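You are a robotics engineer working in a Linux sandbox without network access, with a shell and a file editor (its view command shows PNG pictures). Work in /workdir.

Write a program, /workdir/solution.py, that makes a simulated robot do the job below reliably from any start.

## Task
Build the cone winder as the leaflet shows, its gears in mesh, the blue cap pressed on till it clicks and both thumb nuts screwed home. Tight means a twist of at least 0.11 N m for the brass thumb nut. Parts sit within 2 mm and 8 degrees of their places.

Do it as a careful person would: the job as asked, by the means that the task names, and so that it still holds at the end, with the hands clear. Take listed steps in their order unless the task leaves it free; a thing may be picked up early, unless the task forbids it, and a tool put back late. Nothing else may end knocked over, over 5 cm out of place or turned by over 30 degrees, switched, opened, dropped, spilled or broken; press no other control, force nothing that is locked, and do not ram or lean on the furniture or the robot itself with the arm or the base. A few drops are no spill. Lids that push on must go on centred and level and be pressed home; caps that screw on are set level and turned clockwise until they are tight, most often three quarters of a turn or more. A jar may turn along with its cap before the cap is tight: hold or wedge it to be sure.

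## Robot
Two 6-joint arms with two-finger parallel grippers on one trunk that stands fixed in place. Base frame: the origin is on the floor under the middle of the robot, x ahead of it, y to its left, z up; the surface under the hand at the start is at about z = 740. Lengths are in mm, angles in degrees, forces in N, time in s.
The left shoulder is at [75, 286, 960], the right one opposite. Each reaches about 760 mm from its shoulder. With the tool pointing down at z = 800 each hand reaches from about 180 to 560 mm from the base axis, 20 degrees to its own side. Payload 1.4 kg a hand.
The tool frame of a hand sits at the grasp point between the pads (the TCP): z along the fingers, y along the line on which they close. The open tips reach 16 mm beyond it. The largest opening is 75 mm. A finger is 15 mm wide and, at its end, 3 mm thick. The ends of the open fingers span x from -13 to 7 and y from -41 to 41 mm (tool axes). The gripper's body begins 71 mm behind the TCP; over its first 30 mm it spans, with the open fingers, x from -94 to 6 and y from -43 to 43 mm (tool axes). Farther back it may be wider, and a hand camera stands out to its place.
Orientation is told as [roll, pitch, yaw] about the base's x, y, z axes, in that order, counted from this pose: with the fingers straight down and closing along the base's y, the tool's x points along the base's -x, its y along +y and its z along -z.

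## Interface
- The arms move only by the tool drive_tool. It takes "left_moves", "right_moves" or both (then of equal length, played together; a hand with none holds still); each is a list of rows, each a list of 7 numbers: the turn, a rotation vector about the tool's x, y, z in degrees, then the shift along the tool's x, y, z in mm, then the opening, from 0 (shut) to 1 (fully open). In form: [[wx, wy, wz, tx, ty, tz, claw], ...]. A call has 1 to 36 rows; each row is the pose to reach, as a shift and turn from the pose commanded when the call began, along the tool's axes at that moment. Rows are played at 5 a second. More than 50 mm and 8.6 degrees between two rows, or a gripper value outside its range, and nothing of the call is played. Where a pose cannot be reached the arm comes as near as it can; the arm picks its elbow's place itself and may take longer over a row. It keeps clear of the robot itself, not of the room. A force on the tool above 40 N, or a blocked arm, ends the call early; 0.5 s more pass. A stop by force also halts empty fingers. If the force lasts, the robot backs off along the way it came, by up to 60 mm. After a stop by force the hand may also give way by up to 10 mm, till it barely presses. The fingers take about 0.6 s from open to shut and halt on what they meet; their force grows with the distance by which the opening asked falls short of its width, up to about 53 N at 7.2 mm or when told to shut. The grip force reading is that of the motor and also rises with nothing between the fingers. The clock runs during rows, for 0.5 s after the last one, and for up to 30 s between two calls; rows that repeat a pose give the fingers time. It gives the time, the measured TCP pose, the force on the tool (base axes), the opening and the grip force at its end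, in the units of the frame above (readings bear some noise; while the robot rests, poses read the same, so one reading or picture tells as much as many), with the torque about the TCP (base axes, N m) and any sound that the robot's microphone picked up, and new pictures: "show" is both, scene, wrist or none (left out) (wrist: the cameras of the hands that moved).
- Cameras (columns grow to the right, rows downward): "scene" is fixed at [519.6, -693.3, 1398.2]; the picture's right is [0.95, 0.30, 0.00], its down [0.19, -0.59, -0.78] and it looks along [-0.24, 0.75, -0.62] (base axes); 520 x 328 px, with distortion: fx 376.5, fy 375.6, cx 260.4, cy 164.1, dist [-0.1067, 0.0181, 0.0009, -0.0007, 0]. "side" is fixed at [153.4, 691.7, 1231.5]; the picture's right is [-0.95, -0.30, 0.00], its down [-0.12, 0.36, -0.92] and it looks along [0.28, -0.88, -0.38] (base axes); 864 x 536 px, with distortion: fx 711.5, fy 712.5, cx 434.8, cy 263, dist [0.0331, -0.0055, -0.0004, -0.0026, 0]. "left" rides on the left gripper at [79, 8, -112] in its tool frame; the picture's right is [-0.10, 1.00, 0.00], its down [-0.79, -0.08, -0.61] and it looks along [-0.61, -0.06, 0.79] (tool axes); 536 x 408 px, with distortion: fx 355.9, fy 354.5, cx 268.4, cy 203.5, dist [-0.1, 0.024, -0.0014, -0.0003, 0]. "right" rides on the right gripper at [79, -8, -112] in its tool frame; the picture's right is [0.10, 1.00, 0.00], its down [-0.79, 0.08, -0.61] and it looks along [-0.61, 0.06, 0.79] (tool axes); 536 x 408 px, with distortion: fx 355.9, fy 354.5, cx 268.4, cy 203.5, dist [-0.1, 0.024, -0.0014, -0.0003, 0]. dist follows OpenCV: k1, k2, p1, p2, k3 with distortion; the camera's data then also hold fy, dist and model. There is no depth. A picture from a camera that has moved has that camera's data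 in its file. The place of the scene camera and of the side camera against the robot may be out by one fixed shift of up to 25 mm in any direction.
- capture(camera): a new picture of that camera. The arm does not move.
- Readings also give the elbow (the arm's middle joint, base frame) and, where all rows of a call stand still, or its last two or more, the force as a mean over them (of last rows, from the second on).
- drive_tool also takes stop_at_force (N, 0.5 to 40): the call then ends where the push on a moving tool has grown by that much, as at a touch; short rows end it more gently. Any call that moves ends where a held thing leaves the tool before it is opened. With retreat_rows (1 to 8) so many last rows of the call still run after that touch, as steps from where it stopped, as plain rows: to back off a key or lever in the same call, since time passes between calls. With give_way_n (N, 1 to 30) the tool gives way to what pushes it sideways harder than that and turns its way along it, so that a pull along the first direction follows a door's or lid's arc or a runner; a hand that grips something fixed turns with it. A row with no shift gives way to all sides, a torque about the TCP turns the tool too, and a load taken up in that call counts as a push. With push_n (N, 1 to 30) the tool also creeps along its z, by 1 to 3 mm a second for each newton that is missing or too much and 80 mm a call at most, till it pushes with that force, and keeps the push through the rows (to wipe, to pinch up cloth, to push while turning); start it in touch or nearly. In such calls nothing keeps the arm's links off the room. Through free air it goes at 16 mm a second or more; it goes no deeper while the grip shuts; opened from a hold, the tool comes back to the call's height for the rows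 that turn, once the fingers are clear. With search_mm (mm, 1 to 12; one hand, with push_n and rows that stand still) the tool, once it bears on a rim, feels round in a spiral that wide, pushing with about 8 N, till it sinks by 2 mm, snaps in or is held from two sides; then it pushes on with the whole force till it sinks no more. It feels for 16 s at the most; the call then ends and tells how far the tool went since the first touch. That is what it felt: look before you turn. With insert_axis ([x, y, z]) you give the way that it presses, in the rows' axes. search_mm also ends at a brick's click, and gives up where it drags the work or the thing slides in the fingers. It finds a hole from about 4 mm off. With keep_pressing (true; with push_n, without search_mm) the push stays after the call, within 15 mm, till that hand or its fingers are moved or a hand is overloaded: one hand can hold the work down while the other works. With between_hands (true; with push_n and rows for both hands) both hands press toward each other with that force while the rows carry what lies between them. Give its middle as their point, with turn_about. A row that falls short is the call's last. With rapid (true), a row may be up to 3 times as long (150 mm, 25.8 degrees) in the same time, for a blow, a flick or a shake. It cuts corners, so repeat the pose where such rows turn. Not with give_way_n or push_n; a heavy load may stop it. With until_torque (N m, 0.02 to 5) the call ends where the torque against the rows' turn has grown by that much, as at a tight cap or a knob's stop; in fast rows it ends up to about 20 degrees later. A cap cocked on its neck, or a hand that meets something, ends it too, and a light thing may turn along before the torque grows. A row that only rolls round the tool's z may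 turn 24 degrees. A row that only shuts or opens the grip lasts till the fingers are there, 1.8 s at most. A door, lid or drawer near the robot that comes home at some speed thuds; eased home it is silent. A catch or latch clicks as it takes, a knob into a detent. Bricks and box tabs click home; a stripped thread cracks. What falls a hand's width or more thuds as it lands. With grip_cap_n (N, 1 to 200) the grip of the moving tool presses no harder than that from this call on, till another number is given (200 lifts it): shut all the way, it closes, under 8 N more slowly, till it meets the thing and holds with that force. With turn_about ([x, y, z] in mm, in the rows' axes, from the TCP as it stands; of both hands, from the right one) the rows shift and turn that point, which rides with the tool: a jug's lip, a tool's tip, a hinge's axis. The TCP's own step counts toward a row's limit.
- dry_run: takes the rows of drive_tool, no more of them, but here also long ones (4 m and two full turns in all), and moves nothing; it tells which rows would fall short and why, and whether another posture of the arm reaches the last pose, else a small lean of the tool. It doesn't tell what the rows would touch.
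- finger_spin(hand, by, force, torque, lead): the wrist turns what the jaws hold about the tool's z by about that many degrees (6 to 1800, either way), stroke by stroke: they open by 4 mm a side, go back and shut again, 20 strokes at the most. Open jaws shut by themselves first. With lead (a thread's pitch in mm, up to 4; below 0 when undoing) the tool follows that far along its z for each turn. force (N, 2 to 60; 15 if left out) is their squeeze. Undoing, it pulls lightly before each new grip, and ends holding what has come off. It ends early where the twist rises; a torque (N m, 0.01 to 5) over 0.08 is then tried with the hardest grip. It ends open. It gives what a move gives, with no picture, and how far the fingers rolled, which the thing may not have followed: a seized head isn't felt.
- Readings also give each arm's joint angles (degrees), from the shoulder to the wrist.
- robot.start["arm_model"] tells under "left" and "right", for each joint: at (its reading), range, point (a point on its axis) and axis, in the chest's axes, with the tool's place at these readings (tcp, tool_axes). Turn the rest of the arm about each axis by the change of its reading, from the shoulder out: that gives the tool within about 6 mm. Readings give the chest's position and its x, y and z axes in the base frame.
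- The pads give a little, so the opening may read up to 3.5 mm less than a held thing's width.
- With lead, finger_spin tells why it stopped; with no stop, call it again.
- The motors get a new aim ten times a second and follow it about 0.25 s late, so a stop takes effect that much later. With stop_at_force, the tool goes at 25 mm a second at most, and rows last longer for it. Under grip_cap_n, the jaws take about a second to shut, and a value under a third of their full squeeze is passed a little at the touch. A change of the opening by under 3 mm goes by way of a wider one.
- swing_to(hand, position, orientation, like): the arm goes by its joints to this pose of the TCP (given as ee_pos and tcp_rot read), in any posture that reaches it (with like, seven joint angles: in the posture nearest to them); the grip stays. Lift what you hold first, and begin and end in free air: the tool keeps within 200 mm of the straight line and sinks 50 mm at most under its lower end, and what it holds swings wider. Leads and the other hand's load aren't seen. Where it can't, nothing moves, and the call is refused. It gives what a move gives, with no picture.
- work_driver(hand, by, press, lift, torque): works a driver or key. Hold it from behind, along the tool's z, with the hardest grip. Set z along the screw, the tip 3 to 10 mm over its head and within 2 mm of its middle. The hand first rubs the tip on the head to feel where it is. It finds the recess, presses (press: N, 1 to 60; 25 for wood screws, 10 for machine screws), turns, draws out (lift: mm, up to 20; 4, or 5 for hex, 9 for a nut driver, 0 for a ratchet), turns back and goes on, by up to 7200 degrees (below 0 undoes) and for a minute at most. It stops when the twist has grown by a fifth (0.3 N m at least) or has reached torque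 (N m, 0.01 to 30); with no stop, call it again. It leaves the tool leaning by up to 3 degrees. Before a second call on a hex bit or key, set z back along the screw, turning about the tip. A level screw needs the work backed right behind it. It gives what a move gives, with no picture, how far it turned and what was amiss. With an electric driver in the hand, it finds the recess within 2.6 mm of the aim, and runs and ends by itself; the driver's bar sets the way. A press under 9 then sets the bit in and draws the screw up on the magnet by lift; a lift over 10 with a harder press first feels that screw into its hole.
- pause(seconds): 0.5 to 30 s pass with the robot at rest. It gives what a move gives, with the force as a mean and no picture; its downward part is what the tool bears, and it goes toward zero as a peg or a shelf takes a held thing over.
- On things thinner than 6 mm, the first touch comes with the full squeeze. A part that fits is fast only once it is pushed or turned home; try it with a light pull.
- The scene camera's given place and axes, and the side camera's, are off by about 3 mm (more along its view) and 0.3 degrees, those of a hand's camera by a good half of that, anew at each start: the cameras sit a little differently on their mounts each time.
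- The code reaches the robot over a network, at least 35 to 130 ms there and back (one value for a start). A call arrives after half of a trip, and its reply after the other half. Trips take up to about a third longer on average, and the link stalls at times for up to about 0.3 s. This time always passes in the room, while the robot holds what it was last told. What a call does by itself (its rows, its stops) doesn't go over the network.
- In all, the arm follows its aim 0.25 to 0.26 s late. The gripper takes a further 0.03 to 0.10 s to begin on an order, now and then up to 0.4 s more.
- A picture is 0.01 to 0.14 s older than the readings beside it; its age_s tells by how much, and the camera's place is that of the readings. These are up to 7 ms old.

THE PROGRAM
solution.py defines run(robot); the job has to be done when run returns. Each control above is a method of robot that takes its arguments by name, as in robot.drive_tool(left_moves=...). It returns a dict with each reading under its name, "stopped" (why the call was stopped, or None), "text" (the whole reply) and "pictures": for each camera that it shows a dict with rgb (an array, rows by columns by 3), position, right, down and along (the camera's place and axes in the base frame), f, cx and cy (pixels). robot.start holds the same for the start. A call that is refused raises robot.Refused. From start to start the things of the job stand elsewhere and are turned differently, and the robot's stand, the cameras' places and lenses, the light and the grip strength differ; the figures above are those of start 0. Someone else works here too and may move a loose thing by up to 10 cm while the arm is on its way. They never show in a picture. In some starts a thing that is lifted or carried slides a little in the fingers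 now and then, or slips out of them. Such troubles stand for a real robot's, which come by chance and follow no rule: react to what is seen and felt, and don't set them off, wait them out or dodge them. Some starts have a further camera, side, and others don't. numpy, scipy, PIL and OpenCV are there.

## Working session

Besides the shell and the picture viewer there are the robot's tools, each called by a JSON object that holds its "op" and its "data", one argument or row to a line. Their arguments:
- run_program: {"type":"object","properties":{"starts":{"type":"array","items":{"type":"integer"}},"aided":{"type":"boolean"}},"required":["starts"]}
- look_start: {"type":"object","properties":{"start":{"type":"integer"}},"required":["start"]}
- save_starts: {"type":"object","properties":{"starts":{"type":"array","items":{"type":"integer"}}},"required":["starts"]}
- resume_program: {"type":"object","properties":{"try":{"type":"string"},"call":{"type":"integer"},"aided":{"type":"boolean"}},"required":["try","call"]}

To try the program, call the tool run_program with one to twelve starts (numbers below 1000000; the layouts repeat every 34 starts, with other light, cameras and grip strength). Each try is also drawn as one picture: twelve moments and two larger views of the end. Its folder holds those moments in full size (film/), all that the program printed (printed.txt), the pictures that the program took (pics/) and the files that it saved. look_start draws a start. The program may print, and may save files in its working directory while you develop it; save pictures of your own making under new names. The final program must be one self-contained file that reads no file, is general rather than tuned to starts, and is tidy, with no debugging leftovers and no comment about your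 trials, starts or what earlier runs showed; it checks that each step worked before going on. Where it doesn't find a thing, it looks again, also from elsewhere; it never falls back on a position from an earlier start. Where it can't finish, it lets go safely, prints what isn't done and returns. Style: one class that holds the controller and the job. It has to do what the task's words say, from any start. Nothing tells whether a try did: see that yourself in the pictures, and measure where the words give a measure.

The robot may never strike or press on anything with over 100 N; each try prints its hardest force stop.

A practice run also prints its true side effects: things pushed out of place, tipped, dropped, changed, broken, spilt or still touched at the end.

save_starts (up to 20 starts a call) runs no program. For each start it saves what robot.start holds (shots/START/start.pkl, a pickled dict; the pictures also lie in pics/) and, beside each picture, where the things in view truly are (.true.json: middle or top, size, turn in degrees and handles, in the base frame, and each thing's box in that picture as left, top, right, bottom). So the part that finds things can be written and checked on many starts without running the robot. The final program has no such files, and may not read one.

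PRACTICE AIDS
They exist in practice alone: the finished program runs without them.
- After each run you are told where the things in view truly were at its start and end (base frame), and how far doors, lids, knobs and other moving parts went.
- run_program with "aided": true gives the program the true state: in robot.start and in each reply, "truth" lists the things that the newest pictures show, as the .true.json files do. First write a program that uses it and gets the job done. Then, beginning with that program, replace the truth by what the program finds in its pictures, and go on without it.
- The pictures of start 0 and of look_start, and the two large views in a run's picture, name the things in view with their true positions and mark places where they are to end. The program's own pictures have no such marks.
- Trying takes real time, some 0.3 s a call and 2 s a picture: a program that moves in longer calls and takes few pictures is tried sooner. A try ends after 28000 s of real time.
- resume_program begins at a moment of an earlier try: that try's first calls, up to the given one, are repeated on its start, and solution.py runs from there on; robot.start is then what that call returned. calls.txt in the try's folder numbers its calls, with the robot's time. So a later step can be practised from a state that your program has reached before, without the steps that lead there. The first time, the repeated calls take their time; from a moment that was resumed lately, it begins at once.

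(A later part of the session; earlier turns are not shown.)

```bash
cd /workdir/dev; cat src/b_pictures.py
```

```text
# ---------------------------------------------------------------- pictures

def make_view(picture, eye, blockers=()):
    """A picture with its camera's pose, and the hulls that stand in front of the scene."""
    lens = [float(v) for v in (picture["f"], picture["fy"], picture["cx"], picture["cy"], *picture["dist"][:4])]
    smooth = cv2.GaussianBlur(picture["rgb"].astype(np.float32), (0, 0), 0.7)
    return Record(smooth=smooth, lens=lens, eye=eye, blockers=list(blockers), tones=None, ridges=None)


def project(view, points):
    """Pixels of points; those that lie behind the camera or far outside the picture come out negative."""
    local = (points - view.eye[:3, 3].astype(points.dtype)) @ view.eye[:3, :3].astype(points.dtype)
    depth = np.maximum(local[..., 2], 1e-3)
    x, y = np.clip(local[..., 0] / depth, -2, 2), np.clip(local[..., 1] / depth, -2, 2)
    fx, fy, cx, cy, k1, k2, p1, p2 = view.lens
    square = x * x + y * y
    gain = 1 + square * (k1 + k2 * square)
    u = fx * (x * gain + 2 * p1 * x * y + p2 * (square + 2 * x * x)) + cx
    v = fy * (y * gain + 2 * p2 * x * y + p1 * (square + 2 * y * y)) + cy
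    return np.where((square < 2)[..., None], np.stack([u, v], -1), -1000)


def in_picture(view, pixels, margin=3):
    height, width = view.smooth.shape[:2]
    u, v = pixels[..., 0], pixels[..., 1]
    return (u > margin) & (u < width - 1 - margin) & (v > margin) & (v < height - 1 - margin)


def visible(view, points, blockers=()):
    shown = in_picture(view, project(view, points))
    shown[shown] = ~hidden(points[shown], view.eye[:3, 3], [*view.blockers, *blockers])
    return shown


def sample(image, pixels, method=cv2.INTER_LINEAR):
    """The image's values at rows of pixels; zero outside the picture."""
    pixels = np.ascontiguousarray(pixels, np.float32)
    return np.concatenate([cv2.remap(image, pixels[k:k + 30000], None, method) for k in range(0, len(pixels), 30000)])


def sight(view, model, pose, blockers=(), apart=4.0):
    """The visible edge samples of a shape at a pose, with their pixels and outward normals in the picture."""
    eye = view.eye[:3, 3]
    rows = edges(model, carry(inverse(pose), eye), apart * np.linalg.norm(eye - pose[:3, 3]) / view.lens[0])
    points = carry(pose, rows[:, :3])
    pixels = project(view, points)
    along = (project(view, points + 0.05 * rows[:, 3:6] @ pose[:3, :3].T) - pixels) / 0.05
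    out = project(view, points + 0.1 * rows[:, 6:9] @ pose[:3, :3].T) - pixels
    length = np.linalg.norm(along, axis=1)
    normals = along[:, ::-1] * [1, -1] / np.maximum(length, 1e-9)[:, None]
    normals *= np.where((normals * out).sum(1) < 0, -1, 1)[:, None]
    keep = in_picture(view, pixels) & ~hidden(points, eye, view.blockers, 0.8) & ~hidden(points, eye, blockers, -0.3)
    return Record(local=rows[keep, :3], sign=rows[keep, 9], pixels=pixels[keep], normals=normals[keep],
                  weight=(np.minimum(length / apart, 1) * rows[:, 10])[keep], share=keep.sum() / max(len(keep), 1))


def find_edges(view, seen, reach):
    """For each edge sample, the offset along its normal and the merit of the best edge within reach."""
    steps = np.arange(-reach - 1.5, reach + 1.6, 0.5)
    across = seen.pixels[:, None] + seen.normals[:, None] * steps[:, None]
    along = (seen.normals[:, ::-1] * [1, -1])[:, None]
    corner = np.array(view.smooth.shape[1::-1]) - 3
    profile = sum(sample(view.smooth, np.clip(across + k * along, 1, corner), cv2.INTER_CUBIC) for k in (-1, 0, 1)) / 3
    change = profile[:, 4:] - profile[:, :-4]
    level = (profile[:, 4:] + profile[:, :-4]).mean(2) / 2
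    strength = np.linalg.norm(change, axis=2) * (change[..., 0] * seen.sign[:, None] <= 0)
    before, middle, after = strength[:, :-2], strength[:, 1:-1], strength[:, 2:]
    shift = steps[3:-3] + 0.25 * (before - after) / np.minimum(before - 2 * middle + after, -1e-6)
    contrast = middle / (level[:, 1:-1] + 30)
    merit = contrast ** 2 / (contrast ** 2 + 0.12 ** 2) * ((middle >= before) & (middle > after))
    best = np.argmax(np.sqrt(contrast) * merit * np.exp(-np.square(steps[3:-3] / reach)), axis=1)
    rows = np.arange(len(best))
    return np.clip(shift[rows, best], -reach, reach), merit[rows, best]


def fit(view, model, prior, spread, reaches=(6, 4, 2.5, 2), blockers=(), start=None):
    """Fit a shape's pose to the edges of a picture, given a prior pose with its 6 x 6 covariance.

    support is the share of the visible outline that lies on edges, count the number of such samples.
    """
    prior_weight = np.linalg.inv(spread)
    pose = prior if start is None else start
    result = Record(pose=pose, spread=spread, support=0.0, count=0.0, share=0.0, surprise=0.0)
    for reach in reaches:
        seen = sight(view, model, pose, blockers)
        if len(seen.local) < 6:
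            break
        shift, merit = find_edges(view, seen, reach)
        target = seen.pixels + seen.normals * shift[:, None]
        arms = seen.local @ pose[:3, :3].T
        moved = project(view, (pose[:3, 3] + arms)[:, None] + 0.05 * np.eye(3)) - seen.pixels[:, None]
        slope = (moved * seen.normals[:, None]).sum(2) / 0.05
        slope = np.c_[slope, np.radians(np.cross(arms, slope))]
        for scale in (reach / 2, reach / 3, reach / 4, reach / 4):
            miss = ((target - project(view, carry(pose, seen.local))) * seen.normals).sum(1)
            trust = merit * seen.weight / (1 + (miss / scale) ** 2) ** 2 / max(0.7, scale) ** 2
            weight = slope.T @ (slope * trust[:, None]) + prior_weight
            pose = nudge(pose, np.linalg.solve(weight, slope.T @ (trust * miss) + prior_weight @ offset(pose, prior)))
        count = (merit * seen.weight * np.exp(-np.square(miss))).sum()
        step = offset(prior, pose)
        result = Record(pose=pose, spread=np.linalg.inv(weight), support=count / seen.weight.sum(), count=count,
                        share=seen.share, surprise=step @ prior_weight @ step)
    return result


def ridges(view):
    """Per pixel, the direction of an edge as a vector of doubled angle, of a length up to 1 for a clear edge."""
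    if view.ridges is None:
        across, down = (cv2.Sobel(view.smooth, cv2.CV_32F, *order) / 4 / (view.smooth.mean(2, keepdims=True) + 30)
                        for order in ((1, 0), (0, 1)))
        xx, xy, yy = (across * across).sum(2), (across * down).sum(2), (down * down).sum(2)
        field = np.dstack([xx - yy, 2 * xy]) / (xx + yy + 0.15 ** 2)[..., None]
        view.ridges = cv2.GaussianBlur(field.astype(np.float32), (0, 0), 0.7)
    return view.ridges


def match(view, model, pose, shifts, blockers=()):
    """How well a shape's outline lies on edges, for the pose moved by each of the shifts."""
    seen = sight(view, model, pose, blockers, apart=5.0)
    if len(seen.local) < 6:
        return np.zeros(len(shifts))
    some = slice(None, None, len(seen.local) // 120 + 1)
    (x, y), weight = seen.normals[some].T, seen.weight[some]
    points = carry(pose, seen.local[some]).astype(np.float32) + shifts[:, None].astype(np.float32)
    field = sample(ridges(view), project(view, points))
    return (field[..., 0] @ (weight * (x * x - y * y)) + field[..., 1] @ (weight * 2 * x * y)) / weight.sum()


def tones(view):
    """Per pixel, the brightness and two colour ratios as logarithms, counted from those of the table."""
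    if view.tones is None:
        mix = np.array([[1 / 3, 1, 0], [1 / 3, -1, 1], [1 / 3, 0, -1]], np.float32)
        image = np.log(view.smooth + 10) @ mix
        points = table_grid(*middle_and_half(BENCH), 8)
        points = points[visible(view, points)]
        values = sample(image, project(view, points)[:, None])[:, 0] if len(points) > 50 else image.reshape(-1, 3)
        warm = values[:, 1] + values[:, 2] > np.percentile(values[:, 1] + values[:, 2], 30)
        view.tones = image - np.median(values[warm], axis=0)
    return view.tones


def table_grid(middle, half, step):
    x, y = np.meshgrid(*[np.arange(-reach, reach + 1e-6, step) + at for at, reach in zip(middle, half)])
    return np.c_[x.ravel(), y.ravel(), np.full(x.size, TABLE)]


def tone_at(view, kind, places):
    """The colour that a part's top would show at each of the places."""
    radius, height = kind.patch
    points = (places[:, None] + np.c_[radius * circle(7), np.full(7, height)]).astype(np.float32)
    return np.median(sample(tones(view), project(view, points)), axis=1)


def tone_miss(view, kind, places):
    return np.square((tone_at(view, kind, places) - kind.tone[0]) / kind.tone[1]).sum(1)


def candidates(view, kind, middle, half, stances, count):
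    """Poses within a rectangle of the table at which colour and outline suggest a part, with their colour misses."""
    step = kind.grain * np.clip(np.linalg.norm(view.eye[:3, 3] - [*middle, TABLE]) / view.lens[0], 0.5, 1.0)
    places = table_grid(middle, half, step)
    places = places[visible(view, places + [0, 0, kind.patch[1]])]
    if not len(places):
        return []
    misses = tone_miss(view, kind, places)
    likely = np.argsort(misses)[:min(int((misses < 25).sum()), 150000 // len(stances))]
    places, misses = places[likely], misses[likely]
    scores = np.zeros((len(places), len(stances)))
    cells = np.unique(places[:, :2] // 70, axis=0, return_inverse=True)[1].ravel()
    for cell in np.unique(cells):
        inside = cells == cell
        centre = places[inside].mean(0)
        for column, stance in enumerate(stances):
            scores[inside, column] = match(view, kind.model, frame(centre) @ stance, places[inside] - centre)
    best = scores.max(1, initial=-1) - 0.005 * misses
    found = []
    while len(found) < count and best.max(initial=0) > 0:
        index = np.argmax(best)
        found.append((frame(places[index]) @ stances[np.argmax(scores[index])], misses[index]))
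        best[np.linalg.norm(places - places[index], axis=1) < 12] = -1
    return found


def search_part(view, kind, middle, half, blockers=(), count=3):
    """Fits of a part that stands on the table within a rectangle, the best first."""
    stances = [upright(yaw=yaw) for yaw in kind.yaws]
    found = []
    for pose, miss in candidates(view, kind, middle, half, stances, count):
        slack = np.linalg.norm(view.eye[:3, 3] - pose[:3, 3]) / 300
        result = fit(view, kind.model, pose, spread_of(6, 6, 3 * slack, slack, slack, 8), (4, 3, 2, 2), blockers)
        result.score = result.support * min(1, 0.3 + result.share) - 0.008 * miss
        found.append(result)
    return sorted(found, key=lambda result: -result.score)


def search_base(view):
    """The best fit of the base anywhere on the table, for a camera that may be several degrees off."""
    stances = [upright((0, 0, lift), yaw) for yaw in (-6, -3, 0, 3, 6) for lift in (-24, -12, 0, 12, 24)]
    fits = [fit(view, BASE.model, pose, spread_of(20, 20, 20, 4, 4, 4), (12, 8, 6, 4, 3, 2))
            for pose, _ in candidates(view, BASE, *middle_and_half(BENCH), stances, 6)]
    return max(fits, key=lambda result: result.support * result.count, default=None)


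def middle_and_half(bounds):
    return np.mean(bounds, axis=1), np.ptp(bounds, axis=1) / 2
```

```bash
cd /workdir/dev; cat src/c_models.py src/d_arms.py
```

```text
# ---------------------------------------------------------------- the winder

TABLE = 740.0
BENCH = ((205, 720), (-440, 300))
PLATE = 12.0
LEFT_SHAFT = Record(at=(0, 53.5), top=PLATE + 61.0)
MIDDLE_SHAFT = Record(at=(0, -7.35), top=PLATE + 30.7)
SPINDLE = Record(at=(0, -45.5), top=PLATE + 121.5)
TAB = Record(at=(-42.25, -86.45), top=PLATE + 15.4)
SHAFTS = (LEFT_SHAFT, MIDDLE_SHAFT, SPINDLE)
WASHER = PLATE + 1.6


def part_kind(name, solids, patch, tone, grip=None, period=360.0, yaws=(0,), grain=1.5):
    """A kind of part. Its frame lies at its foot, on the axis of its hole.

    patch is the radius and height of a ring on its top and tone the mean and spread of the colour seen there.
    period is the turn after which it fits again, yaws are the turns at which it is sought.
    """
    return Record(name=name, model=shape(*solids), height=max(solid.high for solid in solids), patch=patch,
                  tone=np.array(tone), grip=grip, period=period, yaws=yaws, grain=grain)


def grip(width, floor, at=(0, 0), yaws=None):
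    """Where a part is held: its width there, the height of the finger tips, and the turns that flats allow."""
    return Record(width=width, floor=floor, at=at, yaws=yaws)


def bore(height, radius=4.1):
    return mark(drum(radius, 0, height))


BASE = part_kind(
    "base",
    [block(59.8, 104.95, 0, PLATE - 2.35, at=(0, -2.75), rounded=True, sign=-1, trust=0.5),
     mark(block(6.17, 37.9, 0, PLATE, at=(-49.2, 17.3), sign=1)),
     block(3.0, 7.03, PLATE, TAB.top, at=TAB.at, trust=0.4),
     *[mark(drum(3.8, 0, PLATE + 0.5, at=at, sign=1, trust=0.6))
       for at in ((-50.25, 92.6), (50.25, 92.6), (50.25, -98.6), (-50.25, -48.4))],
     *[mark(drum(10.15, 0, WASHER, at=shaft.at, sign=1)) for shaft in SHAFTS],
     *[drum(3.95, WASHER, shaft.top, at=shaft.at, rims=(False, False), trust=0.4) for shaft in SHAFTS]],
    patch=(32, PLATE), tone=((-0.45, -0.31, -0.2), (0.25, 0.045, 0.04)), grain=3.0)
SMALL_GEAR = part_kind(
    "small gear",
    [teeth(12, [(11.6, 2.0), (15, 1.7), (17.2, 0.7)], 9.4), drum(11.1, 9.4, 32.6), block(7.72, 7.72, 32.6, 42.8),
     bore(42.8, 4.0)],
    patch=(6, 25), tone=((-0.16, -0.11, -0.21), (0.25, 0.03, 0.045)),
    grip=grip(22.2, 24), period=90, yaws=np.arange(0, 90, 7.5))
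BRASS_GEAR = part_kind(
    "brass gear",
    [teeth(18, [(19.1, 2.0), (22.5, 1.67), (24.8, 0.77)], 8.9), drum(10.1, 8.9, 17.9), bore(17.9)],
    patch=(15, 9), tone=((-0.35, 0.06, 0.27), (0.35, 0.03, 0.07)),
    grip=grip(20.2, 10.5), period=20, yaws=(0, 5, 10, 15))
LARGE_GEAR = part_kind(
    "large gear",
    [teeth(30, [(34.1, 1.96), (37.5, 1.66), (39.8, 0.76)], 9.5), drum(12.1, 9.5, 33.8), block(7.95, 7.95, 33.8, 45.0),
     bore(45.0)],
    patch=(27, 9.5), tone=((-0.4, 0.58, -0.23), (0.3, 0.09, 0.05)),
    grip=grip(24.2, 20), period=180, yaws=(0, 3, 6, 9))
CRANK = part_kind(
    "crank",
    [block(13.05, 13.05, 0, 11.8), mark(block(8.35, 8.35, 0, 11.8)), block(23.8, 9.0, 0, 8.0, at=(-36.85, 0)),
     drum(8.55, 8, 47.1, at=(-50.3, 0), rims=(True, False)),
     drum(8.55, 47.1, 52.5, 4.8, at=(-50.3, 0), rims=(False, True))],
    patch=(11, 11.8), tone=((-0.62, -0.14, -0.26), (0.2, 0.03, 0.04)),
    grip=grip(17.1, 24, at=(-50.3, 0)), yaws=np.arange(0, 360, 5))
CONE_PLATE = part_kind(
    "cone plate", [drum(26.0, 0, 12.2), mark(block(8.2, 8.2, 0, 12.2))],
    patch=(18, 12), tone=((-0.4, 0.13, 0.02), (0.3, 0.025, 0.035)),
    grip=grip(52, 3), period=90, yaws=np.arange(0, 90, 10))
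CAP = part_kind(
    "blue cap", [drum(8.5, 0, 12.8)],
    patch=(4, 12.8), tone=((-0.2, -0.45, -0.72), (0.3, 0.07, 0.08)), grip=grip(17, 4), period=0)
CONE = part_kind(
    "cone", [drum(20.0, 4.5, 60, 11.4), bore(60, 4.0)],
    patch=(6, 35), tone=((0.08, 0.025, 0.05), (0.25, 0.035, 0.03)), grip=grip(29, 40), period=0)
NUT = part_kind(
    "thumb nut", [drum(13, 1.0, 13.2), bore(13.6, 4.5)],
    patch=(9, 13.5), tone=((-0.14, 0.05, 0.31), (0.35, 0.03, 0.08)), grip=grip(26, 3.5), period=0)
GUIDE = part_kind(
    "yarn guide",
    [block(15, 10.8, 0, 17.3), drum(5.2, 17.3, 75, rims=(True, False)), block(9.5, 3.5, 75, 93.5, trust=0.0)],
    patch=(9, 17), tone=((-0.62, -0.29, -0.21), (0.2, 0.05, 0.04)),
    grip=grip(30, 6, yaws=(90, -90)), period=180, yaws=np.arange(0, 180, 10))
KINDS = (LARGE_GEAR, CAP, CONE_PLATE, BRASS_GEAR, CRANK, GUIDE, SMALL_GEAR, CONE, NUT, NUT)
SLAB = shape(block(120, 435, 0, 882, at=(52, 0)))


# ---------------------------------------------------------------- the hand

PAD = np.array([1.4, 0.0, 10.0])
WIDEST = 75.0


def finger_outline(gap):
    """The silhouette of both fingers, as the hand's own camera sees them."""
    back = np.array([[6.8, 2.76, 13], [6.8, 5.06, 0], [6.8, 6.96, -11], [6.8, 9.24, -17], [6.8, 20.56, -44]])
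    front = np.array([[-14, -0.27, 4], [-26, 0.38, -10], [-42, 1.73, -26]])
    tip = np.array([[6.8, 0.5, 14.43], [6.8, 1.7, 14.43]])
    return shape(*[line((points + [0, gap / 2, 0]) * [1, side, 1], np.array(outward) * [1, side, 1])
                   for side in (-1, 1) for points, outward in ((back, (0, 1, 0)), (front, (0, -1, 0)), (tip, (0, 0, 1)))])


def box_corners(xs, ys, zs):
    return np.array([(x, y, z) for x in xs for y in ys for z in zs], float)


def hand_hulls(gap):
    """The fingers and the palm, in the tool's frame."""
    finger = np.array([[6.8, 0, 16], [6.8, 2.3, 16], [-4, 0, 16], [-4, 2.3, 16], [6.8, 0, -10], [6.8, 23.5, -48],
                       [6.8, 23.5, -62], [6.8, 3, -62], [-45, 2, -28], [-45, 3, -62], [-45, 15, -62]])
    fingers = [(finger + [0, gap / 2, 0]) * [1, side, 1] for side in (-1, 1)]
    return [hull(points) for points in (*fingers, box_corners((-94, 8), (-50, 50), (-58, -100)))]


def hand_points(gap):
    """Points on the hand's surface in the tool's frame: those of the fingers and those of its body."""
    fingers = []
    for z in np.linspace(16, -62, 17):
        front = np.interp(z, (-58, -43, -30, -20, 0, 16), (-94, -67, -47, -35, -17, -4))
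        thick = np.interp(z, (-48, -12, 0, 16), (23.5, 7.2, 5.0, 2.3))
        share = np.linspace(0, 1, int((6.8 - front) / 8) + 3)
        fingers += [(6.8 + (front - 6.8) * k, thick + (min(thick, 5 + 8 * (z < -50)) - thick) * k, z) for k in share]
        fingers += [(6.8, 0, z), (front, 0, z), (6.8, thick / 2, z)]
    fingers = np.vstack([(np.array(fingers) + [0, gap / 2, 0]) * [1, side, 1] for side in (-1, 1)])
    across = np.linspace(-43, 43, 13)
    body = [box_corners((7, -4, -15, -75, -85, -94), across, [-62]), box_corners(range(-69, -15, 7), across, [-71]),
            box_corners((7, -94), across, (-80, -101)), box_corners((-20, -45, -70), (-43, 43), (-85, -101)),
            box_corners((-15, -73, -125), (-29, 0, 29), (-140, -190)), box_corners(range(0, 70, 10), [0], [-120]),
            box_corners((68, 88, 108), (-22, 0, 22), (-104, -122, -142))]
    return fingers, np.vstack(body)


def hand_pose(point, yaw, tilt):
    """The tool's pose with the pads' middle at a point, heading along yaw and the fingers tilted outward."""
    axes = turn([0, 0, yaw]) @ turn([0, -tilt, 0]) @ np.diag([-1.0, 1.0, -1.0])
    return frame(np.asarray(point, float) - axes @ PAD, axes)


def grip_pose(kind, pose, yaw, tilt):
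    """The tool's pose that holds a part which stands at a pose."""
    lowest = 6 * np.cos(np.radians(tilt)) + 5.4 * np.sin(np.radians(tilt))
    return hand_pose(carry(pose, [*kind.grip.at, 0]) + [0, 0, kind.grip.floor + lowest], yaw, tilt)


def heading_of(tool):
    return np.degrees(np.arctan2(-tool[0, 1], tool[1, 1]))


def tilt_of(tool):
    return np.degrees(np.arctan2(tool[2, 0], -tool[2, 2]))


# ---------------------------------------------------------------- the arms

JOINTS = [0, 1, 3, 4, 5, 6]
FRICTION = np.array([0.2, 0.6, 0.55, 0.45, 0.3, 0.35])
LINK_MASSES = np.array([0, 1.2, 1.0, 0.45, 0.4, 0.7])
# The errors of an arm, as mean and spread: joint zeros, sag per N m, backlash, the tool's seat,
# the arm's own place, and a last small error that changes with the posture.
ERROR_MEAN = np.r_[np.zeros(6), 0, 0, 0, 0.6, 0.2, 0, -0.2, 0, 0, 0, -0.1, -0.05, np.zeros(15)]
LOCAL_SPREAD = np.r_[[0.5] * 3, [0.12] * 3]
ERROR_SPREAD = np.r_[[2.0] * 6, 0.01, 0.1, 0.15, 0.4, 0.4, 0.01, 0.12, 0.03, 0.05, 0.05, 0.1, 0.1,
                     [0.8] * 3, [0.2] * 3, 20, 20, 1.5, LOCAL_SPREAD]


def read_pose(reply, side):
    roll, pitch, yaw = reply[side + "_tcp_rot"]
    axes = turn([0, 0, yaw]) @ turn([0, pitch, 0]) @ turn([roll, 0, 0]) @ np.diag([-1.0, 1.0, -1.0])
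    return frame(reply[side + "_ee_pos"], axes)


def camera_pose(picture):
    return frame(picture["position"], np.c_[picture["right"], picture["down"], picture["along"]])


def make_arm(start, side):
    model = start["arm_model"][side]
    points, axes = np.array(model["point"])[JOINTS], np.array(model["axis"])[JOINTS]
    axes /= np.linalg.norm(axes, axis=1)[:, None]
    twists = np.zeros((6, 4, 4))
    twists[:, :3, :3] = np.cross(np.eye(3), axes[:, None])
    twists[:, :3, 3] = np.cross(points, axes)
    reading = read_pose(start, side)
    mount = inverse(reading) @ camera_pose(start["pictures"][side])
    return Record(side=side, outward=1 if side == "left" else -1, points=points, axes=axes, twists=twists,
                  chest=frame(start["chest position"], np.transpose(start["chest axes"])),
                  zero=np.array(model["at"])[JOINTS], limits=np.array(model["range"])[JOINTS],
                  flange=frame(model["tcp"], np.transpose(model["tool_axes"])), given_mount=mount, mount=mount,
                  joints=np.array(model["at"])[JOINTS], command=reading, sides=np.zeros(6), opening=WIDEST,
                  gap=WIDEST, errors=ERROR_MEAN.copy(), spread=spread_of(*ERROR_SPREAD), last_look=np.zeros(6),
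                  calibrated=False, parked=False, held=None)


def forward(arm, joints):
    """The tool's pose for joint angles (or arrays of them), with the joints' places and axes."""
    motion = np.broadcast_to(arm.chest, np.shape(joints)[:-1] + (4, 4))
    angles = np.radians(joints - arm.zero)[..., None, None]
    points, axes = [], []
    for k, twist in enumerate(arm.twists):
        points.append(motion[..., :3, :3] @ arm.points[k] + motion[..., :3, 3])
        axes.append(motion[..., :3, :3] @ arm.axes[k])
        angle = angles[..., k, :, :]
        motion = motion @ (np.eye(4) + np.sin(angle) * twist + (1 - np.cos(angle)) * (twist @ twist))
    return motion @ arm.flange, np.stack(points, -2), np.stack(axes, -2)


def solve(arm, poses, joints=None):
    """Joint angles that bring the tool to the poses, or as near as it gets."""
    if joints is None:
        place = poses[..., :2, 3] - arm.points[0, :2]
        bearing = np.degrees(np.arctan2(place[..., 1], place[..., 0]))
        roll = wrap(bearing - np.degrees(np.arctan2(-poses[..., 0, 1], poses[..., 1, 1])))
        joints = np.stack(np.broadcast_arrays(bearing, 35.0, 90.0, 35.0, 90.0, roll), -1)
    for _ in range(25):
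        tools, points, axes = forward(arm, joints)
        miss = offset(tools, poses) * [1, 1, 1, 4, 4, 4]
        if np.abs(miss).max() < 0.005:
            break
        slope = np.concatenate([np.radians(np.cross(axes, tools[..., None, :3, 3] - points)), 4 * axes], -1)
        step = np.linalg.solve(slope @ np.swapaxes(slope, -1, -2) + 0.01 * np.eye(6), slope @ miss[..., None])[..., 0]
        joints = joints + step * 20 / np.maximum(np.abs(step).max(-1, keepdims=True), 20)
        joints[..., 2] = np.maximum(joints[..., 2], 18)
    return joints


def weight_torques(arm, joints):
    tools, points, axes = forward(arm, joints)
    middles = points.copy()
    middles[..., 1:3, :] = (points[..., 1:3, :] + points[..., 2:4, :]) / 2
    middles[..., 3:5, :] = points[..., 4:6, :]
    middles[..., 5, :] = (tools @ [-35, 0, -110, 1])[..., :3]
    borne = np.triu(np.ones((6, 6))) * LINK_MASSES
    levers = borne @ middles - borne.sum(1)[:, None] * points
    return (axes * np.cross(levers, [0, 0, -9.81e-3])).sum(-1)


def small_motions(steps):
    poses = np.zeros(steps.shape[:-1] + (4, 4)) + np.eye(4)
    cross = np.cross(np.eye(3), np.radians(steps[..., None, 3:]))
    poses[..., :3, :3] += cross + cross @ cross / 2
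    poses[..., :3, 3] = steps[..., :3]
    return poses


def true_tool(arm, joints=None, sides=None, errors=None):
    """Where the tool truly is when the joints read so, after moving toward these sides."""
    joints = arm.joints if joints is None else joints
    sides = arm.sides if sides is None else sides
    errors = arm.errors if errors is None else errors
    bent = joints + errors[..., :6] + errors[..., 6:12] * weight_torques(arm, joints) + errors[..., 12:18] * sides
    tools = forward(arm, bent)[0] @ small_motions(errors[..., 18:24] + errors[..., 27:33])
    tools[..., :3, 3] += errors[..., 24:27]
    return tools


def aim(arm, poses, sides=0.0, joints=None):
    """The joint readings at which the tool truly has the poses."""
    joints = solve(arm, poses, joints)
    for _ in range(2):
        joints = solve(arm, poses @ inverse(true_tool(arm, joints, sides)) @ forward(arm, joints)[0], joints)
    return joints


def strain(arm, poses):
    """A cost for each pose that grows as the arm nears its full stretch or a joint's end; above 100 out of reach."""
    joints = aim(arm, poses)
    points = forward(arm, joints)[1]
    full = np.linalg.norm(np.diff(arm.points[1:4], axis=0), axis=1).sum()
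    stretch = np.linalg.norm(points[..., 3, :] - points[..., 1, :], axis=-1) / full
    room = np.minimum(joints - arm.limits[:, 0], arm.limits[:, 1] - joints).min(-1)
    missed = np.abs(offset(true_tool(arm, joints, 0.0), poses)).max(-1) > 0.5
    return (np.interp(stretch, (0.9, 0.96, 0.985, 0.99), (0, 1, 5, 200)) + np.interp(room, (3, 5, 15), (200, 3, 0))
            + 200 * missed)


def between(start, end, step_mm=45.0, step_deg=8.0):
    """Evenly spaced poses from after start up to end."""
    step = offset(start, end)
    count = max(1, int(np.ceil(max(np.linalg.norm(step[:3]) / step_mm, np.linalg.norm(step[3:]) / step_deg))))
    return [nudge(start, step * k / count) for k in range(1, count + 1)]
```

```bash
cd /workdir/dev; cat src/e_job.py
```

```text
# ---------------------------------------------------------------- the job

TILTS = np.arange(0, 46, 5.0)
HEADINGS = np.arange(-126, 127, 6.0)


class Trouble(Exception):
    """A step didn't work out."""


class WinderBuilder:
    def __init__(self, robot):
        self.robot = robot
        self.arms = [make_arm(robot.start, side) for side in ("right", "left")]
        self.base = None
        self.parts = [Record(kind=kind, pose=None, seated=False) for kind in KINDS]
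        self.reply = robot.start

    # ------------------------------------------------------------ moving

    def take_readings(self, reply):
        self.reply = reply
        for arm in self.arms:
            arm.joints = solve(arm, read_pose(reply, arm.side), np.array(reply[arm.side + "_joint angles"])[JOINTS])
            arm.gap = reply[arm.side + "_finger_gap"]

    def play(self, arm, commands, opening=None, **options):
        """Command the tool through poses, one a row. Returns why the robot stopped early, or None."""
        arm.opening = arm.opening if opening is None else opening
        path = []
        for command in commands:
            path += between(path[-1] if path else arm.command, command)
        for first in range(0, len(path), 36):
            some, back = path[first:first + 36], inverse(arm.command)
            rows = [[*turn_of(step[:3, :3]).tolist(), *step[:3, 3].tolist(), float(arm.opening / WIDEST)]
                    for step in (back @ pose for pose in some)]
            self.take_readings(self.robot.drive_tool(**{arm.side + "_moves": rows}, **options))
            arm.command = some[-1]
            if self.reply["stopped"] or np.abs(solve(arm, arm.command, arm.joints) - arm.joints).max() > 6:
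                self.anchor(arm)
                return self.reply["stopped"] or "the arm fell short"
        return None

    @staticmethod
    def anchor(arm):
        """Take the commanded pose to lie as far ahead of the readings as friction makes it in free air."""
        arm.command = forward(arm, arm.joints + FRICTION * arm.sides)[0]

    def follow(self, arm, path, opening=None, **options):
        """Move through joint readings, one a row, leading each joint by its friction."""
        leads, last = [], solve(arm, arm.command, arm.joints) - FRICTION * arm.sides
        for joints in path:
            arm.sides = np.clip(arm.sides + (joints - last) / 0.2, -1, 1)
            leads.append(joints + FRICTION * arm.sides)
            last = joints
        return self.play(arm, forward(arm, np.array(leads))[0], opening, **options)

    def glide(self, arm, pose, opening=None, step=15.0, **options):
        """Move the tool along a straight line."""
        poses = np.array(between(true_tool(arm), pose, step))
        path = aim(arm, poses, arm.sides, np.tile(arm.joints, (len(poses), 1)))
        return self.follow(arm, path, opening, **options)

    def settle(self, arm, pose, opening=None, tolerance=0.5):
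        """Come to a pose exactly, arriving with every joint moving as it will on the way down from there."""
        goal = aim(arm, pose, 0.0, arm.joints)
        drift = aim(arm, raised(pose, -6), 0.0, goal) - goal
        sides = np.where(np.abs(drift) > 0.1, np.sign(drift), 1.0)
        goal = aim(arm, pose, sides, goal)
        run_up = sides * np.maximum(np.abs(drift), 0.6)
        for _ in range(4):
            if self.follow(arm, [goal - run_up * share for share in (1, 1, 0.6, 0.25, 0, 0)], opening):
                raise Trouble(f"the {arm.side} hand was held up")
            self.anchor(arm)
            miss = offset(true_tool(arm), pose)
            if np.linalg.norm(miss[:3] * [1, 1, 0.6]) < tolerance and np.abs(miss[3:]).max() < tolerance:
                break

    def grasp(self, arm, opening, force=200):
        """Move the fingers only."""
        self.play(arm, [arm.command], opening, grip_cap_n=force)

    def travel(self, arm, goal, opening=None):
        """Go to a pose over everything that stands in the way, and no higher."""
        for other in self.arms:
            if other is not arm and not other.parked:
                self.park(other)
        self.cross(arm, goal, opening)
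        arm.parked = False

    def park(self, arm):
        self.cross(arm, hand_pose((290, 400 * arm.outward, 960), 10 * arm.outward, 0), None)
        arm.parked = True

    def cross(self, arm, goal, opening):
        gap = arm.gap if arm.held or opening is None else max(arm.gap, opening)
        start = true_tool(arm)
        wanted = 12 if arm.calibrated else 40
        options = []
        for level in np.arange(min(start[2, 3], goal[2, 3]), max(start[2, 3], goal[2, 3], 1000) + 1, 15):
            ends = [self.reachable_over(arm, pose, level) for pose in (start, goal)]
            first, last = aim(arm, np.array(ends))
            count = int(max(np.abs(last - first).max() / 7, np.linalg.norm(offset(*ends)[:3]) / 35)) + 1
            across = np.linspace(first, last, count + 1)
            room = self.clearance(true_tool(arm, np.linspace(first, last, 3 * count + 1)), gap, arm.held).min()
            options.append((min(room, wanted), -level, ends, across))
            if room >= wanted:
                break
        _, _, ends, across = max(options, key=lambda option: option[:2])
        path = [*aim(arm, np.array(between(start, ends[0], 25))), *across[1:]]
        path += [*aim(arm, np.array(between(ends[1], goal, 20)))] if ends[1] is not goal else []
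        if self.follow(arm, path, opening):
            raise Trouble(f"the {arm.side} arm was held up on its way")

    @staticmethod
    def reachable_over(arm, pose, level):
        """The pose raised toward a level as far as the arm reaches."""
        lifts = np.linspace(level - pose[2, 3], 0, 9)
        if lifts[0] < 1:
            return pose
        poses = np.array([raised(pose, lift) for lift in lifts])
        return next(iter(poses[strain(arm, poses) < 100]), pose)

    # ------------------------------------------------------------ room for the hand

    def standing(self, but=None):
        """The shapes and poses of all known things that rest on the table or on the base."""
        held = [arm.held.part for arm in self.arms if arm.held]
        things = [(part.kind.model, part.pose) for part in self.parts
                  if part.pose is not None and all(part is not other for other in (but, *held))]
        return things + ([(BASE.model, self.base)] if self.base is not None else [])

    def clearance(self, tools, gap, held=None, but=None):
        """The least distance of the hand, and of what it holds, from all things, for an array of tool poses."""
        fingers, body = hand_points(gap)
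        load = [carry(held.pose, solid.corners) for solid in held.part.kind.model.solids
                if solid.corners is not None] if held else []
        local = np.vstack([body, fingers, *load]).astype(np.float32)
        points = local @ np.swapaxes(tools[:, :3, :3], 1, 2).astype(np.float32) + tools[:, None, :3, 3].astype(np.float32)
        least = np.minimum(points[:, :len(body), 2].min(1) - TABLE - 30, distance_over(SLAB, points).min(1))
        lowest, highest = points.min((0, 1)), points.max((0, 1))
        for model, pose in self.standing(but):
            if np.all((pose[:2, 3] > lowest[:2] - 130) & (pose[:2, 3] < highest[:2] + 130)):
                flat = inverse(upright(pose[:3, 3], yaw_of(pose)))
                least = np.minimum(least, distance_over(model, carry(flat, points)).min(1))
        return least

    def awkwardness(self, arm, part, pose, lift, spare):
        """A cost for each tilt and heading with which an arm may hold a part at a pose and rise from there."""
        kind = part.kind
        tools = np.array([grip_pose(kind, pose, yaw, tilt) for tilt in TILTS for yaw in HEADINGS])
        cost = np.maximum(strain(arm, tools), strain(arm, frame((0, 0, lift)) @ tools) / 2)
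        able = cost < 100
        if able.any():
            room = self.clearance(tools[able], kind.grip.width + spare, but=part)
            body = carry(inverse(pose), np.swapaxes(tools[able, :3] @ np.c_[hand_points(0)[1], np.ones(len(hand_points(0)[1]))].T, 1, 2))
            room = np.minimum(room, distance_over(kind.model, body).min(1))
            cost[able] += np.interp(room, (-3, 0, 2, 5, 12), (200, 30, 8, 2.5, 0))
        return cost.reshape(len(TILTS), len(HEADINGS))

    def plan(self, part, seat, lift, arms=None):
        """The cheapest way to take a part and set it on a seat with one grip."""
        kind, plans = part.kind, []
        for arm in arms or self.arms:
            taking = self.awkwardness(arm, part, part.pose, kind.height - kind.grip.floor + 25, 12)
            setting = self.awkwardness(arm, part, seat.pose, lift, 5)
            twist = yaw_of(seat.pose) - yaw_of(part.pose)
            twists = np.arange(-240, 241, 6.0) if not seat.period else twist + seat.period * np.arange(
                -(400 // seat.period), 400 // seat.period + 1)
            firsts = HEADINGS if kind.grip.yaws is None else wrap(yaw_of(part.pose) + np.array(kind.grip.yaws))
            lasts = firsts[:, None] + twists
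            for tilt, take, put in zip(TILTS, taking, setting):
                cost = (np.interp(firsts, HEADINGS, take, 200, 200)[:, None] + np.interp(lasts, HEADINGS, put, 200, 200)
                        + (np.abs(firsts[:, None]) + np.abs(lasts)) / 100 + (tilt / 30) ** 2)
                row, column = np.unravel_index(np.argmin(cost), cost.shape)
                plans.append(Record(cost=cost[row, column], arm=arm, tilt=tilt, first=firsts[row],
                                    last=lasts[row, column]))
        return min(plans, key=lambda plan: plan.cost)

    # ------------------------------------------------------------ seeing

    def calibrate_camera(self, arm, picture):
        """Find where the camera sits on the hand, from the outline of the open fingers."""
        view, outline = make_view(picture, arm.given_mount), finger_outline(arm.gap)
        best = max((fit(view, outline, np.eye(4), spread_of(1.7, 1.7, 1.7, 0.17, 0.17, 0.17), (5, 3, 2), start=frame(step))
                    for step in box_corners(*[(-2.5, 0, 2.5)] * 3)), key=lambda result: result.support)
        arm.mount = inverse(best.pose) @ arm.given_mount
        return best.support > 0.6

    def blockers(self, but=None):
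        return [planes for model, pose in self.standing(but) if model is not BASE.model or but is not BASE
                for planes in placed(model.hulls, pose)]

    def aim_view(self, view):
        """Set a view's camera where the arm's present calibration puts it."""
        view.tool = true_tool(view.arm, view.joints, view.sides)
        self.shift_view(view, view.tool)

    @staticmethod
    def shift_view(view, tool):
        view.tool, view.eye, view.blockers = tool, tool @ view.arm.mount, placed(hand_hulls(view.gap), tool)

    def look(self, arm, touching=False):
        """Take a picture. Where it shows the base, that corrects the camera's pose and, in free air, the arm's errors."""
        picture = self.robot.capture(camera=arm.side)["pictures"][arm.side]
        arm.joints = solve(arm, camera_pose(picture) @ inverse(arm.given_mount), arm.joints)
        view = make_view(picture, None)
        view.arm, view.joints, view.sides, view.gap, view.on_base = arm, arm.joints, arm.sides, arm.gap, False
        kept = np.exp(-np.abs(arm.joints - arm.last_look).max() / 30)
        fade = np.r_[np.ones(27), np.full(6, kept)]
        arm.errors, arm.last_look = arm.errors * fade, arm.joints
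        arm.spread = arm.spread * np.outer(fade, fade) + spread_of(*np.zeros(27), *LOCAL_SPREAD) * (1 - kept ** 2)
        self.aim_view(view)
        start = None
        if not arm.calibrated:
            found = search_base(view)
            if found is None or found.support < 0.55 or found.count < 50:
                return view
            if self.base is None:
                self.base = self.level_base(view, found.pose)
            start = found.pose
        self.sight_base(view, start, touching)
        return view

    @staticmethod
    def level_base(view, seen):
        """Where the base stands, given that it lies level on the table and that the camera errs mostly at the wrist."""
        wrist = carry(view.tool, [-44, 0, -200])
        return upright([*(wrist + seen[:3, :3].T @ (seen[:3, 3] - wrist))[:2], TABLE])

    def sight_base(self, view, start, touching):
        arm = view.arm
        trials = arm.errors + np.vstack([np.zeros(33), np.eye(33) * 0.01])
        tools = true_tool(arm, view.joints, view.sides, trials)
        slope = offset(self.base, tools[0] @ inverse(tools[1:]) @ self.base).T / 0.01
        loose = spread_of(3, 3, 3, 0.6, 0.6, 0.6) if touching else spread_of(0.2, 0.2, 0.2, 0.04, 0.04, 0.04)
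        spread = slope @ arm.spread @ slope.T + loose
        blockers = self.blockers(BASE)
        if arm.held:
            blockers += placed(arm.held.part.kind.model.hulls, view.tool @ arm.held.pose)
        reaches = (3, 2) if start is not None else (8, 5, 3, 2)
        result = fit(view, BASE.model, self.base, spread, reaches, blockers, start)
        if result.support < 0.55 and result.share > 0.15 and start is None:
            steps = [np.r_[step, 0, 0, 0] for step in box_corners((-4, 0, 4), (-4, 0, 4), [0])]
            result = max((fit(view, BASE.model, self.base, 4 * spread, (6, 4, 2.5, 2), blockers, nudge(self.base, step))
                          for step in steps), key=lambda result: result.count)
        view.base_fit = result
        if result.support < 0.5 or result.count < 15:
            return
        if not touching:
            gain = arm.spread @ slope.T @ np.linalg.inv(spread)
            arm.errors = arm.errors + gain @ offset(self.base, result.pose)
            arm.spread = arm.spread - gain @ (spread - result.spread) @ gain.T
            arm.calibrated = True
        view.on_base = True
        self.shift_view(view, self.base @ inverse(result.pose) @ view.tool)

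    def viewpoint(self, arm, point, height, tilt=0.0):
        """A pose, as near to the given tilt as the arm reaches, whose camera has a point in the clear part of its picture."""
        bearing = np.degrees(np.arctan2(*(np.asarray(point[:2]) - arm.points[0, :2])[::-1]))
        poses = []
        for lean in np.arange(tilt, 41, 5):
            pose = hand_pose((0, 0, 0), np.clip(bearing, -35, 35), lean)
            eye, ray = (pose @ arm.mount)[:3, 3], pose[:3, :3] @ turn([0, -24, 0])[:, 2]
            poses.append(frame(point - ray * height / -ray[2] - eye) @ pose)
        return poses[int(np.argmin(strain(arm, np.array(poses)) + 0.3 * np.arange(len(poses))))]

    def survey(self, parts):
        """Look over the table with both hands till the parts have been seen from two places."""
        spots = [(0, 480, -90, 0), (1, 480, 0, 0), (1, 340, 110, -10), (0, 350, -210, -10), (0, 500, -250, 0),
                 (0, 320, -40, -10), (1, 520, 140, 0), (1, 330, -20, -10), (0, 560, -100, 0), (1, 560, 20, 0)]
        views, sightings = [], []
        for part in parts:
            part.pose = None
        for index, x, y, tilt in spots:
            arm = self.arms[index]
            self.travel(arm, self.viewpoint(arm, np.array([x, y, TABLE]), 320, tilt), 0)
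            views.append(self.look(arm))
            while views and all(arm.calibrated for arm in self.arms):
                view = views.pop()
                if not view.on_base:
                    self.aim_view(view)
                for kind in {part.kind.name: part.kind for part in parts if part.pose is None}.values():
                    sightings += [(kind, found) for found in search_part(view, kind, *middle_and_half(BENCH), self.blockers(), 4)]
                self.identify(parts, sightings, 0.85)
            if all(part.pose is not None for part in parts):
                return
        if not all(arm.calibrated for arm in self.arms):
            raise Trouble("the base wasn't found")
        self.identify(parts, sightings, 0.45)

    def identify(self, parts, sightings, needed):
        """Give each part the free place that its sightings speak for most, if their scores add up to enough."""
        for part in parts:
            if part.pose is not None:
                continue
            found = [result for kind, result in sightings
                     if kind is part.kind and result.score > 0.3 and self.is_free(result.pose[:3, 3])]
            groups = [[other for other in found if np.linalg.norm(offset(one.pose, other.pose)[:2]) < 10] for one in found]
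            best = max(groups, key=lambda group: sum(result.score - 0.1 for result in group), default=[])
            if sum(result.score for result in best) > needed:
                pose = max(best, key=lambda result: result.score).pose
                part.pose = upright([*pose[:2, 3], TABLE], yaw_of(pose))

    def is_free(self, place):
        return all(distance_over(model, carry(inverse(pose), [[*place[:2], TABLE - 50]]))[0] > 4
                   for model, pose in self.standing())

    def locate(self, view, part, reach):
        """Find a loose part near its last place. Returns the fit, or None."""
        blockers = self.blockers(part)
        found = search_part(view, part.kind, part.pose[:2, 3], (reach, reach), blockers)
        if not found or found[0].score < 0.3:
            return None
        pose = upright([*found[0].pose[:2, 3], TABLE], yaw_of(found[0].pose))
        spread = spread_of(4, 4, 1.2, 0.3, 0.3, 4)
        starts = [pose @ upright(yaw=yaw) for yaw in (range(0, 180, 12) if part.kind is LARGE_GEAR else [0])]
        return max((fit(view, part.kind.model, start, spread, (5, 3, 2), blockers) for start in starts),
                   key=lambda result: result.support)

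    def see_held(self, view, spread):
        """Measure how the held part sits in the fingers. Returns the fit."""
        held = view.arm.held
        prior = view.tool @ held.pose
        axes = np.kron(np.eye(2), turn([0, 0, heading_of(view.tool)]))
        result = fit(view, held.part.kind.model, prior, axes @ spread @ axes.T, (6, 4, 2.5, 2), self.blockers())
        if result.support > 0.3:
            held.pose = inverse(view.tool) @ result.pose
        return result

    # ------------------------------------------------------------ taking a part

    def pick(self, part, plan, force):
        """Take a loose part as planned and lift it a little."""
        arm, kind = plan.arm, part.kind
        opening = min(kind.grip.width + 14, WIDEST)
        over = kind.height - kind.grip.floor + 8
        twist = plan.first - yaw_of(part.pose)

        def target():
            heading = plan.first if kind.grip.yaws is None else plan.first + wrap(yaw_of(part.pose) + twist - plan.first, 180)
            return grip_pose(kind, part.pose, heading, plan.tilt)

        self.travel(arm, raised(target(), over + 20), opening)
        found = self.locate(self.look(arm), part, 25)
        if found is None:
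            raise Trouble(f"the {kind.name} isn't where it was")
        part.pose = found.pose
        self.settle(arm, raised(target(), over), tolerance=0.8)
        self.glide(arm, target(), step=8)
        view = self.look(arm)
        found = fit(view, kind.model, part.pose, spread_of(2, 2, 0.7, 0.2, 0.2, 2), (6, 4, 2.5, 2), self.blockers(part))
        part.pose = found.pose
        self.note("at grip", found.support, offset(view.tool, target()))
        self.grasp(arm, 0, force)
        arm.held = Record(part=part, pose=inverse(view.tool) @ part.pose)
        self.glide(arm, raised(true_tool(arm), 20), step=8)
        result = self.see_held(self.look(arm), spread_of(0.7, 2, 0.7, 1, 1.5, 3))
        self.note("held", arm.gap, result.support, offset(part.pose, view.tool @ arm.held.pose))

    def note(self, *things):
        pass

    def seat(self, at, height, yaw=0.0, period=0):
        return Record(pose=self.base @ upright((*at, height), yaw), period=period)

    def begin(self):
        for arm in self.arms:
            self.calibrate_camera(arm, self.robot.start["pictures"][arm.side])
        self.survey(self.parts)


def run(robot):
    WinderBuilder(robot).build()
```

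```bash
cd /workdir/dev; cat hook.py x1.py build.py lib.py
```

```text
import pickle, time, os, traceback, base64, zlib
np.set_printoptions(precision=1, suppress=True, linewidth=200)


class Proxy:
    def __init__(s, robot, owner):
        s.r, s.o, s.start, s.Refused, s.n, s.log = robot, owner, robot.start, robot.Refused, 0, []

    def __getattr__(s, name):
        def call(**kw):
            s.o.flush()
            r = getattr(s.r, name)(**kw)
            s.n += 1
            s.log.append((name, kw, r))
            if 'truth' in r: s.o.truth = r['truth']
            if 'time' in r:
                s.o.t = r['time']
                extra = [l for l in r['text'].split('\n') if not l.startswith(('time', 'left_', 'right_', 'chest', 'left joints', 'right joints', 'truth'))]
                if extra or r.get('stopped'): s.o.note('  ROBOT', r.get('stopped'), extra)
            return r
        return call


class Dev(WinderBuilder):
    def __init__(s, robot):
        s.pending, s.count, s.t, s.truth, s.t0 = None, 0, 0, [], time.time()
        s.file = open('log.txt', 'w')
        super().__init__(Proxy(robot, s))

    def note(s, *things):
        text = ' '.join('%.2f' % t if isinstance(t, (float, np.floating)) else str(t) for t in things)
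        s.file.write('[%d %.0f/%.0f] %s\n' % (s.robot.n, s.t, time.time() - s.t0, text)); s.file.flush()

    def look(s, arm, *a, **k):
        v = super().look(arm, *a, **k)
        s.count += 1; s.pending = v; f = getattr(v, 'base_fit', None)
        s.note('  look', s.count, arm.side[0], v.tool[:3, 3], 'h%.1f t%.1f' % (heading_of(v.tool), tilt_of(v.tool)),
               *(('base', v.on_base, f.support, int(f.count), offset(s.base, f.pose), 'sd', np.sqrt(np.diag(f.spread))[:3]) if f else ()))
        return v

    def flush(s):
        v, s.pending = s.pending, None
        if v is None: return
        im = cv2.resize(v.smooth, None, fx=2, fy=2, interpolation=cv2.INTER_CUBIC)
        im = np.clip(255 * (np.maximum(im, 0) / 255.) ** .7, 0, 255).astype(np.uint8)
        things = [(m, p, (0, 255, 255)) for m, p in s.standing()]
        if v.arm.held: things.append((v.arm.held.part.kind.model, v.tool @ v.arm.held.pose, (255, 0, 255)))
        for m, p, col in things:
            others = [h for mm, pp, _ in things if pp is not p for h in placed(mm.hulls, pp)]
            for u in sight(v, m, p, others).pixels: cv2.circle(im, tuple(np.int32(np.round(u * 2 + .5))), 1, col, -1)
        im = np.ascontiguousarray(im[::-1, ::-1, ::-1]); cv2.putText(im, str(s.count), (5, 30), 0, 1, (0, 0, 255), 2)
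        cv2.imwrite('v%03d.jpg' % s.count, im)

    def true_of(s, kind):
        key = {'small gear': 'small', 'brass gear': 'brass g', 'large gear': 'large', 'crank': 'crank', 'cone plate': 'cone p', 'blue cap': 'blue', 'cone': 'winding', 'thumb nut': 'brass t', 'yarn guide': 'yarn'}[kind.name]
        return [(t['centre'], t['yaw'], t['tilt'], t['foot_top_z']) for t in s.truth if t['name'].startswith(key)]

    def checkpoint(s, name):
        state = {k: v for k, v in s.__dict__.items() if k not in ('robot', 'file', 'pending', 'reply', 't0', 'truth')}
        kinds = [p.kind for p in s.parts]
        for p in s.parts: p.kind = None
        pickle.dump(state, open('ck_%s.pkl' % name, 'wb'))
        for p, k in zip(s.parts, kinds): p.kind = k
        s.note('CHECKPOINT', name)

    def restore(s, path):
        s.__dict__.update(pickle.load(open(path, 'rb')))
        for p, k in zip(s.parts, KINDS): p.kind = k

    def part(s, kind):
        return next(p for p in s.parts if p.kind is kind and not p.seated)


def run(robot):
    w = Dev(robot)
    try:
        experiment(w)
    except Exception:
        print(traceback.format_exc()[-1500:]); w.note(traceback.format_exc())
    w.flush()
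    pickle.dump((robot.start, w.robot.log), open('log.pkl', 'wb'))
def experiment(w):
    w.note(os.getcwd(), os.path.exists('/workdir/dev/x1.py'), os.cpu_count())
    w.begin()
    for p in w.parts: w.note(p.kind.name, None if p.pose is None else offset(np.eye(4), p.pose))
    w.note(w.base[:3,3]); w.checkpoint('survey')
    part = w.part(SMALL_GEAR); seat = w.seat(SPINDLE.at, WASHER + 10)
    plan = w.plan(part, seat, SPINDLE.top - WASHER + 10); arm = plan.arm
    w.note('plan', arm.side, plan.tilt, plan.first, plan.last, plan.cost)
    w.pick(part, plan, 20)
    def tool_for(h, dx=0, dy=0):
        p = w.base @ upright((SPINDLE.at[0] + dx, SPINDLE.at[1] + dy, h))
        t = p @ inverse(arm.held.pose)
        return turned(t, p[:3, 3], plan.last - heading_of(t))
    w.travel(arm, tool_for(SPINDLE.top + 15, -110)); v = w.look(arm); w.note(w.see_held(v, spread_of(.7, .7, .7, 1, 1.5, 2)).support, offset(np.eye(4), v.tool @ arm.held.pose), w.true_of(SMALL_GEAR))
    w.travel(arm, tool_for(SPINDLE.top + 15)); w.settle(arm, tool_for(SPINDLE.top + 12)); v = w.look(arm); w.note(w.see_held(v, spread_of(.7, .7, .7, 1, 1.5, 2)).support, offset(np.eye(4), v.tool @ arm.held.pose), w.true_of(SMALL_GEAR))
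    w.checkpoint('hover')
    def state(tag):
        r = w.reply; w.note(tag, 'foot', offset(w.base @ upright((*SPINDLE.at, SPINDLE.top)), true_tool(arm) @ arm.held.pose)[:5], 'F', r[arm.side + '_force'], 'gap', arm.gap)
    for dx, dy in ((0, 0), (1.2, 0), (-1.2, 0), (0, 1.2), (0, -1.2), (2.4, 0), (-2.4, 0), (0, 2.4), (0, -2.4)):
        w.note('TRIAL', dx, dy)
        n = w.robot.n; w.settle(arm, tool_for(SPINDLE.top + 4, dx, dy), tolerance=.4); state('settled in %d' % (w.robot.n - n))
        top = true_tool(arm)
        for d in (8, 16):
            w.follow(arm, [aim(arm, tool_for(SPINDLE.top + 4 - k, dx, dy), arm.sides, arm.joints) for k in np.linspace(d - 6, d, 4)]); state('down %d' % d)
        v = w.look(arm, True); w.note(w.true_of(SMALL_GEAR))
        w.glide(arm, tool_for(SPINDLE.top + 12, dx, dy), step=6); state('up')
        v = w.look(arm); old = arm.held.pose; w.see_held(v, spread_of(.7, .7, .7, 1, 1.5, 2)); w.note('slid', offset(v.tool @ old, v.tool @ arm.held.pose))
import glob,sys
def source(dev=None):
    s=''.join(open(f).read() for f in sorted(glob.glob('/workdir/dev/src/*.py')))
    if dev: s+='\n\n'+open('/workdir/dev/hook.py').read()+'\n\n'+open('/workdir/dev/'+dev).read()
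    return s
if __name__=='__main__':
    open('/workdir/solution.py','w').write(source(*sys.argv[1:]))
import build,numpy as np
open('/workdir/dev/_sol.py','w').write(build.source())
from _sol import *
from common import load,truth,save,tile,camR,pickle
from base import rpy
np.set_printoptions(precision=2,suppress=True,linewidth=170)
KINDS={'small gear wheel':SMALL_GEAR,'brass gear wheel':BRASS_GEAR,'large gear wheel':LARGE_GEAR,'crank handle':CRANK,'cone plate':CONE_PLATE,'blue cap':CAP,'winding cone':CONE,'brass thumb nut':NUT,'yarn guide':GUIDE}
def truepose(t):
    p=upright(np.r_[t['centre'][:2],t['foot_top_z'][0]],t['yaw']+(10 if t['name'][:7]=='brass g' else 0))
    return p@frame((24,0,0)) if t['name']=='crank handle' else p
def canvas(view,z=2):
    im=cv2.resize(view.smooth,None,fx=z,fy=z,interpolation=cv2.INTER_CUBIC); return np.clip(255*(np.maximum(im,0)/255.)**.75,0,255).astype(np.uint8)
def dots(im,view,model,pose,z=2,blockers=(),col=(0,255,255)):
    px=sight(view,model,pose,blockers).pixels
    for u in px: cv2.circle(im,tuple(np.int32(np.round((u+.5)*z-.5))),1 if z>2 else 0,col,-1)
    return px
def startview(d,h):
    p=d['pictures'][h]; tool=frame(d[h+'_ee_pos'],rpy(d[h+'_tcp_rot']))
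    return make_view(p,frame(p['position'],camR(p).T),placed(hand_hulls(75),tool))
```

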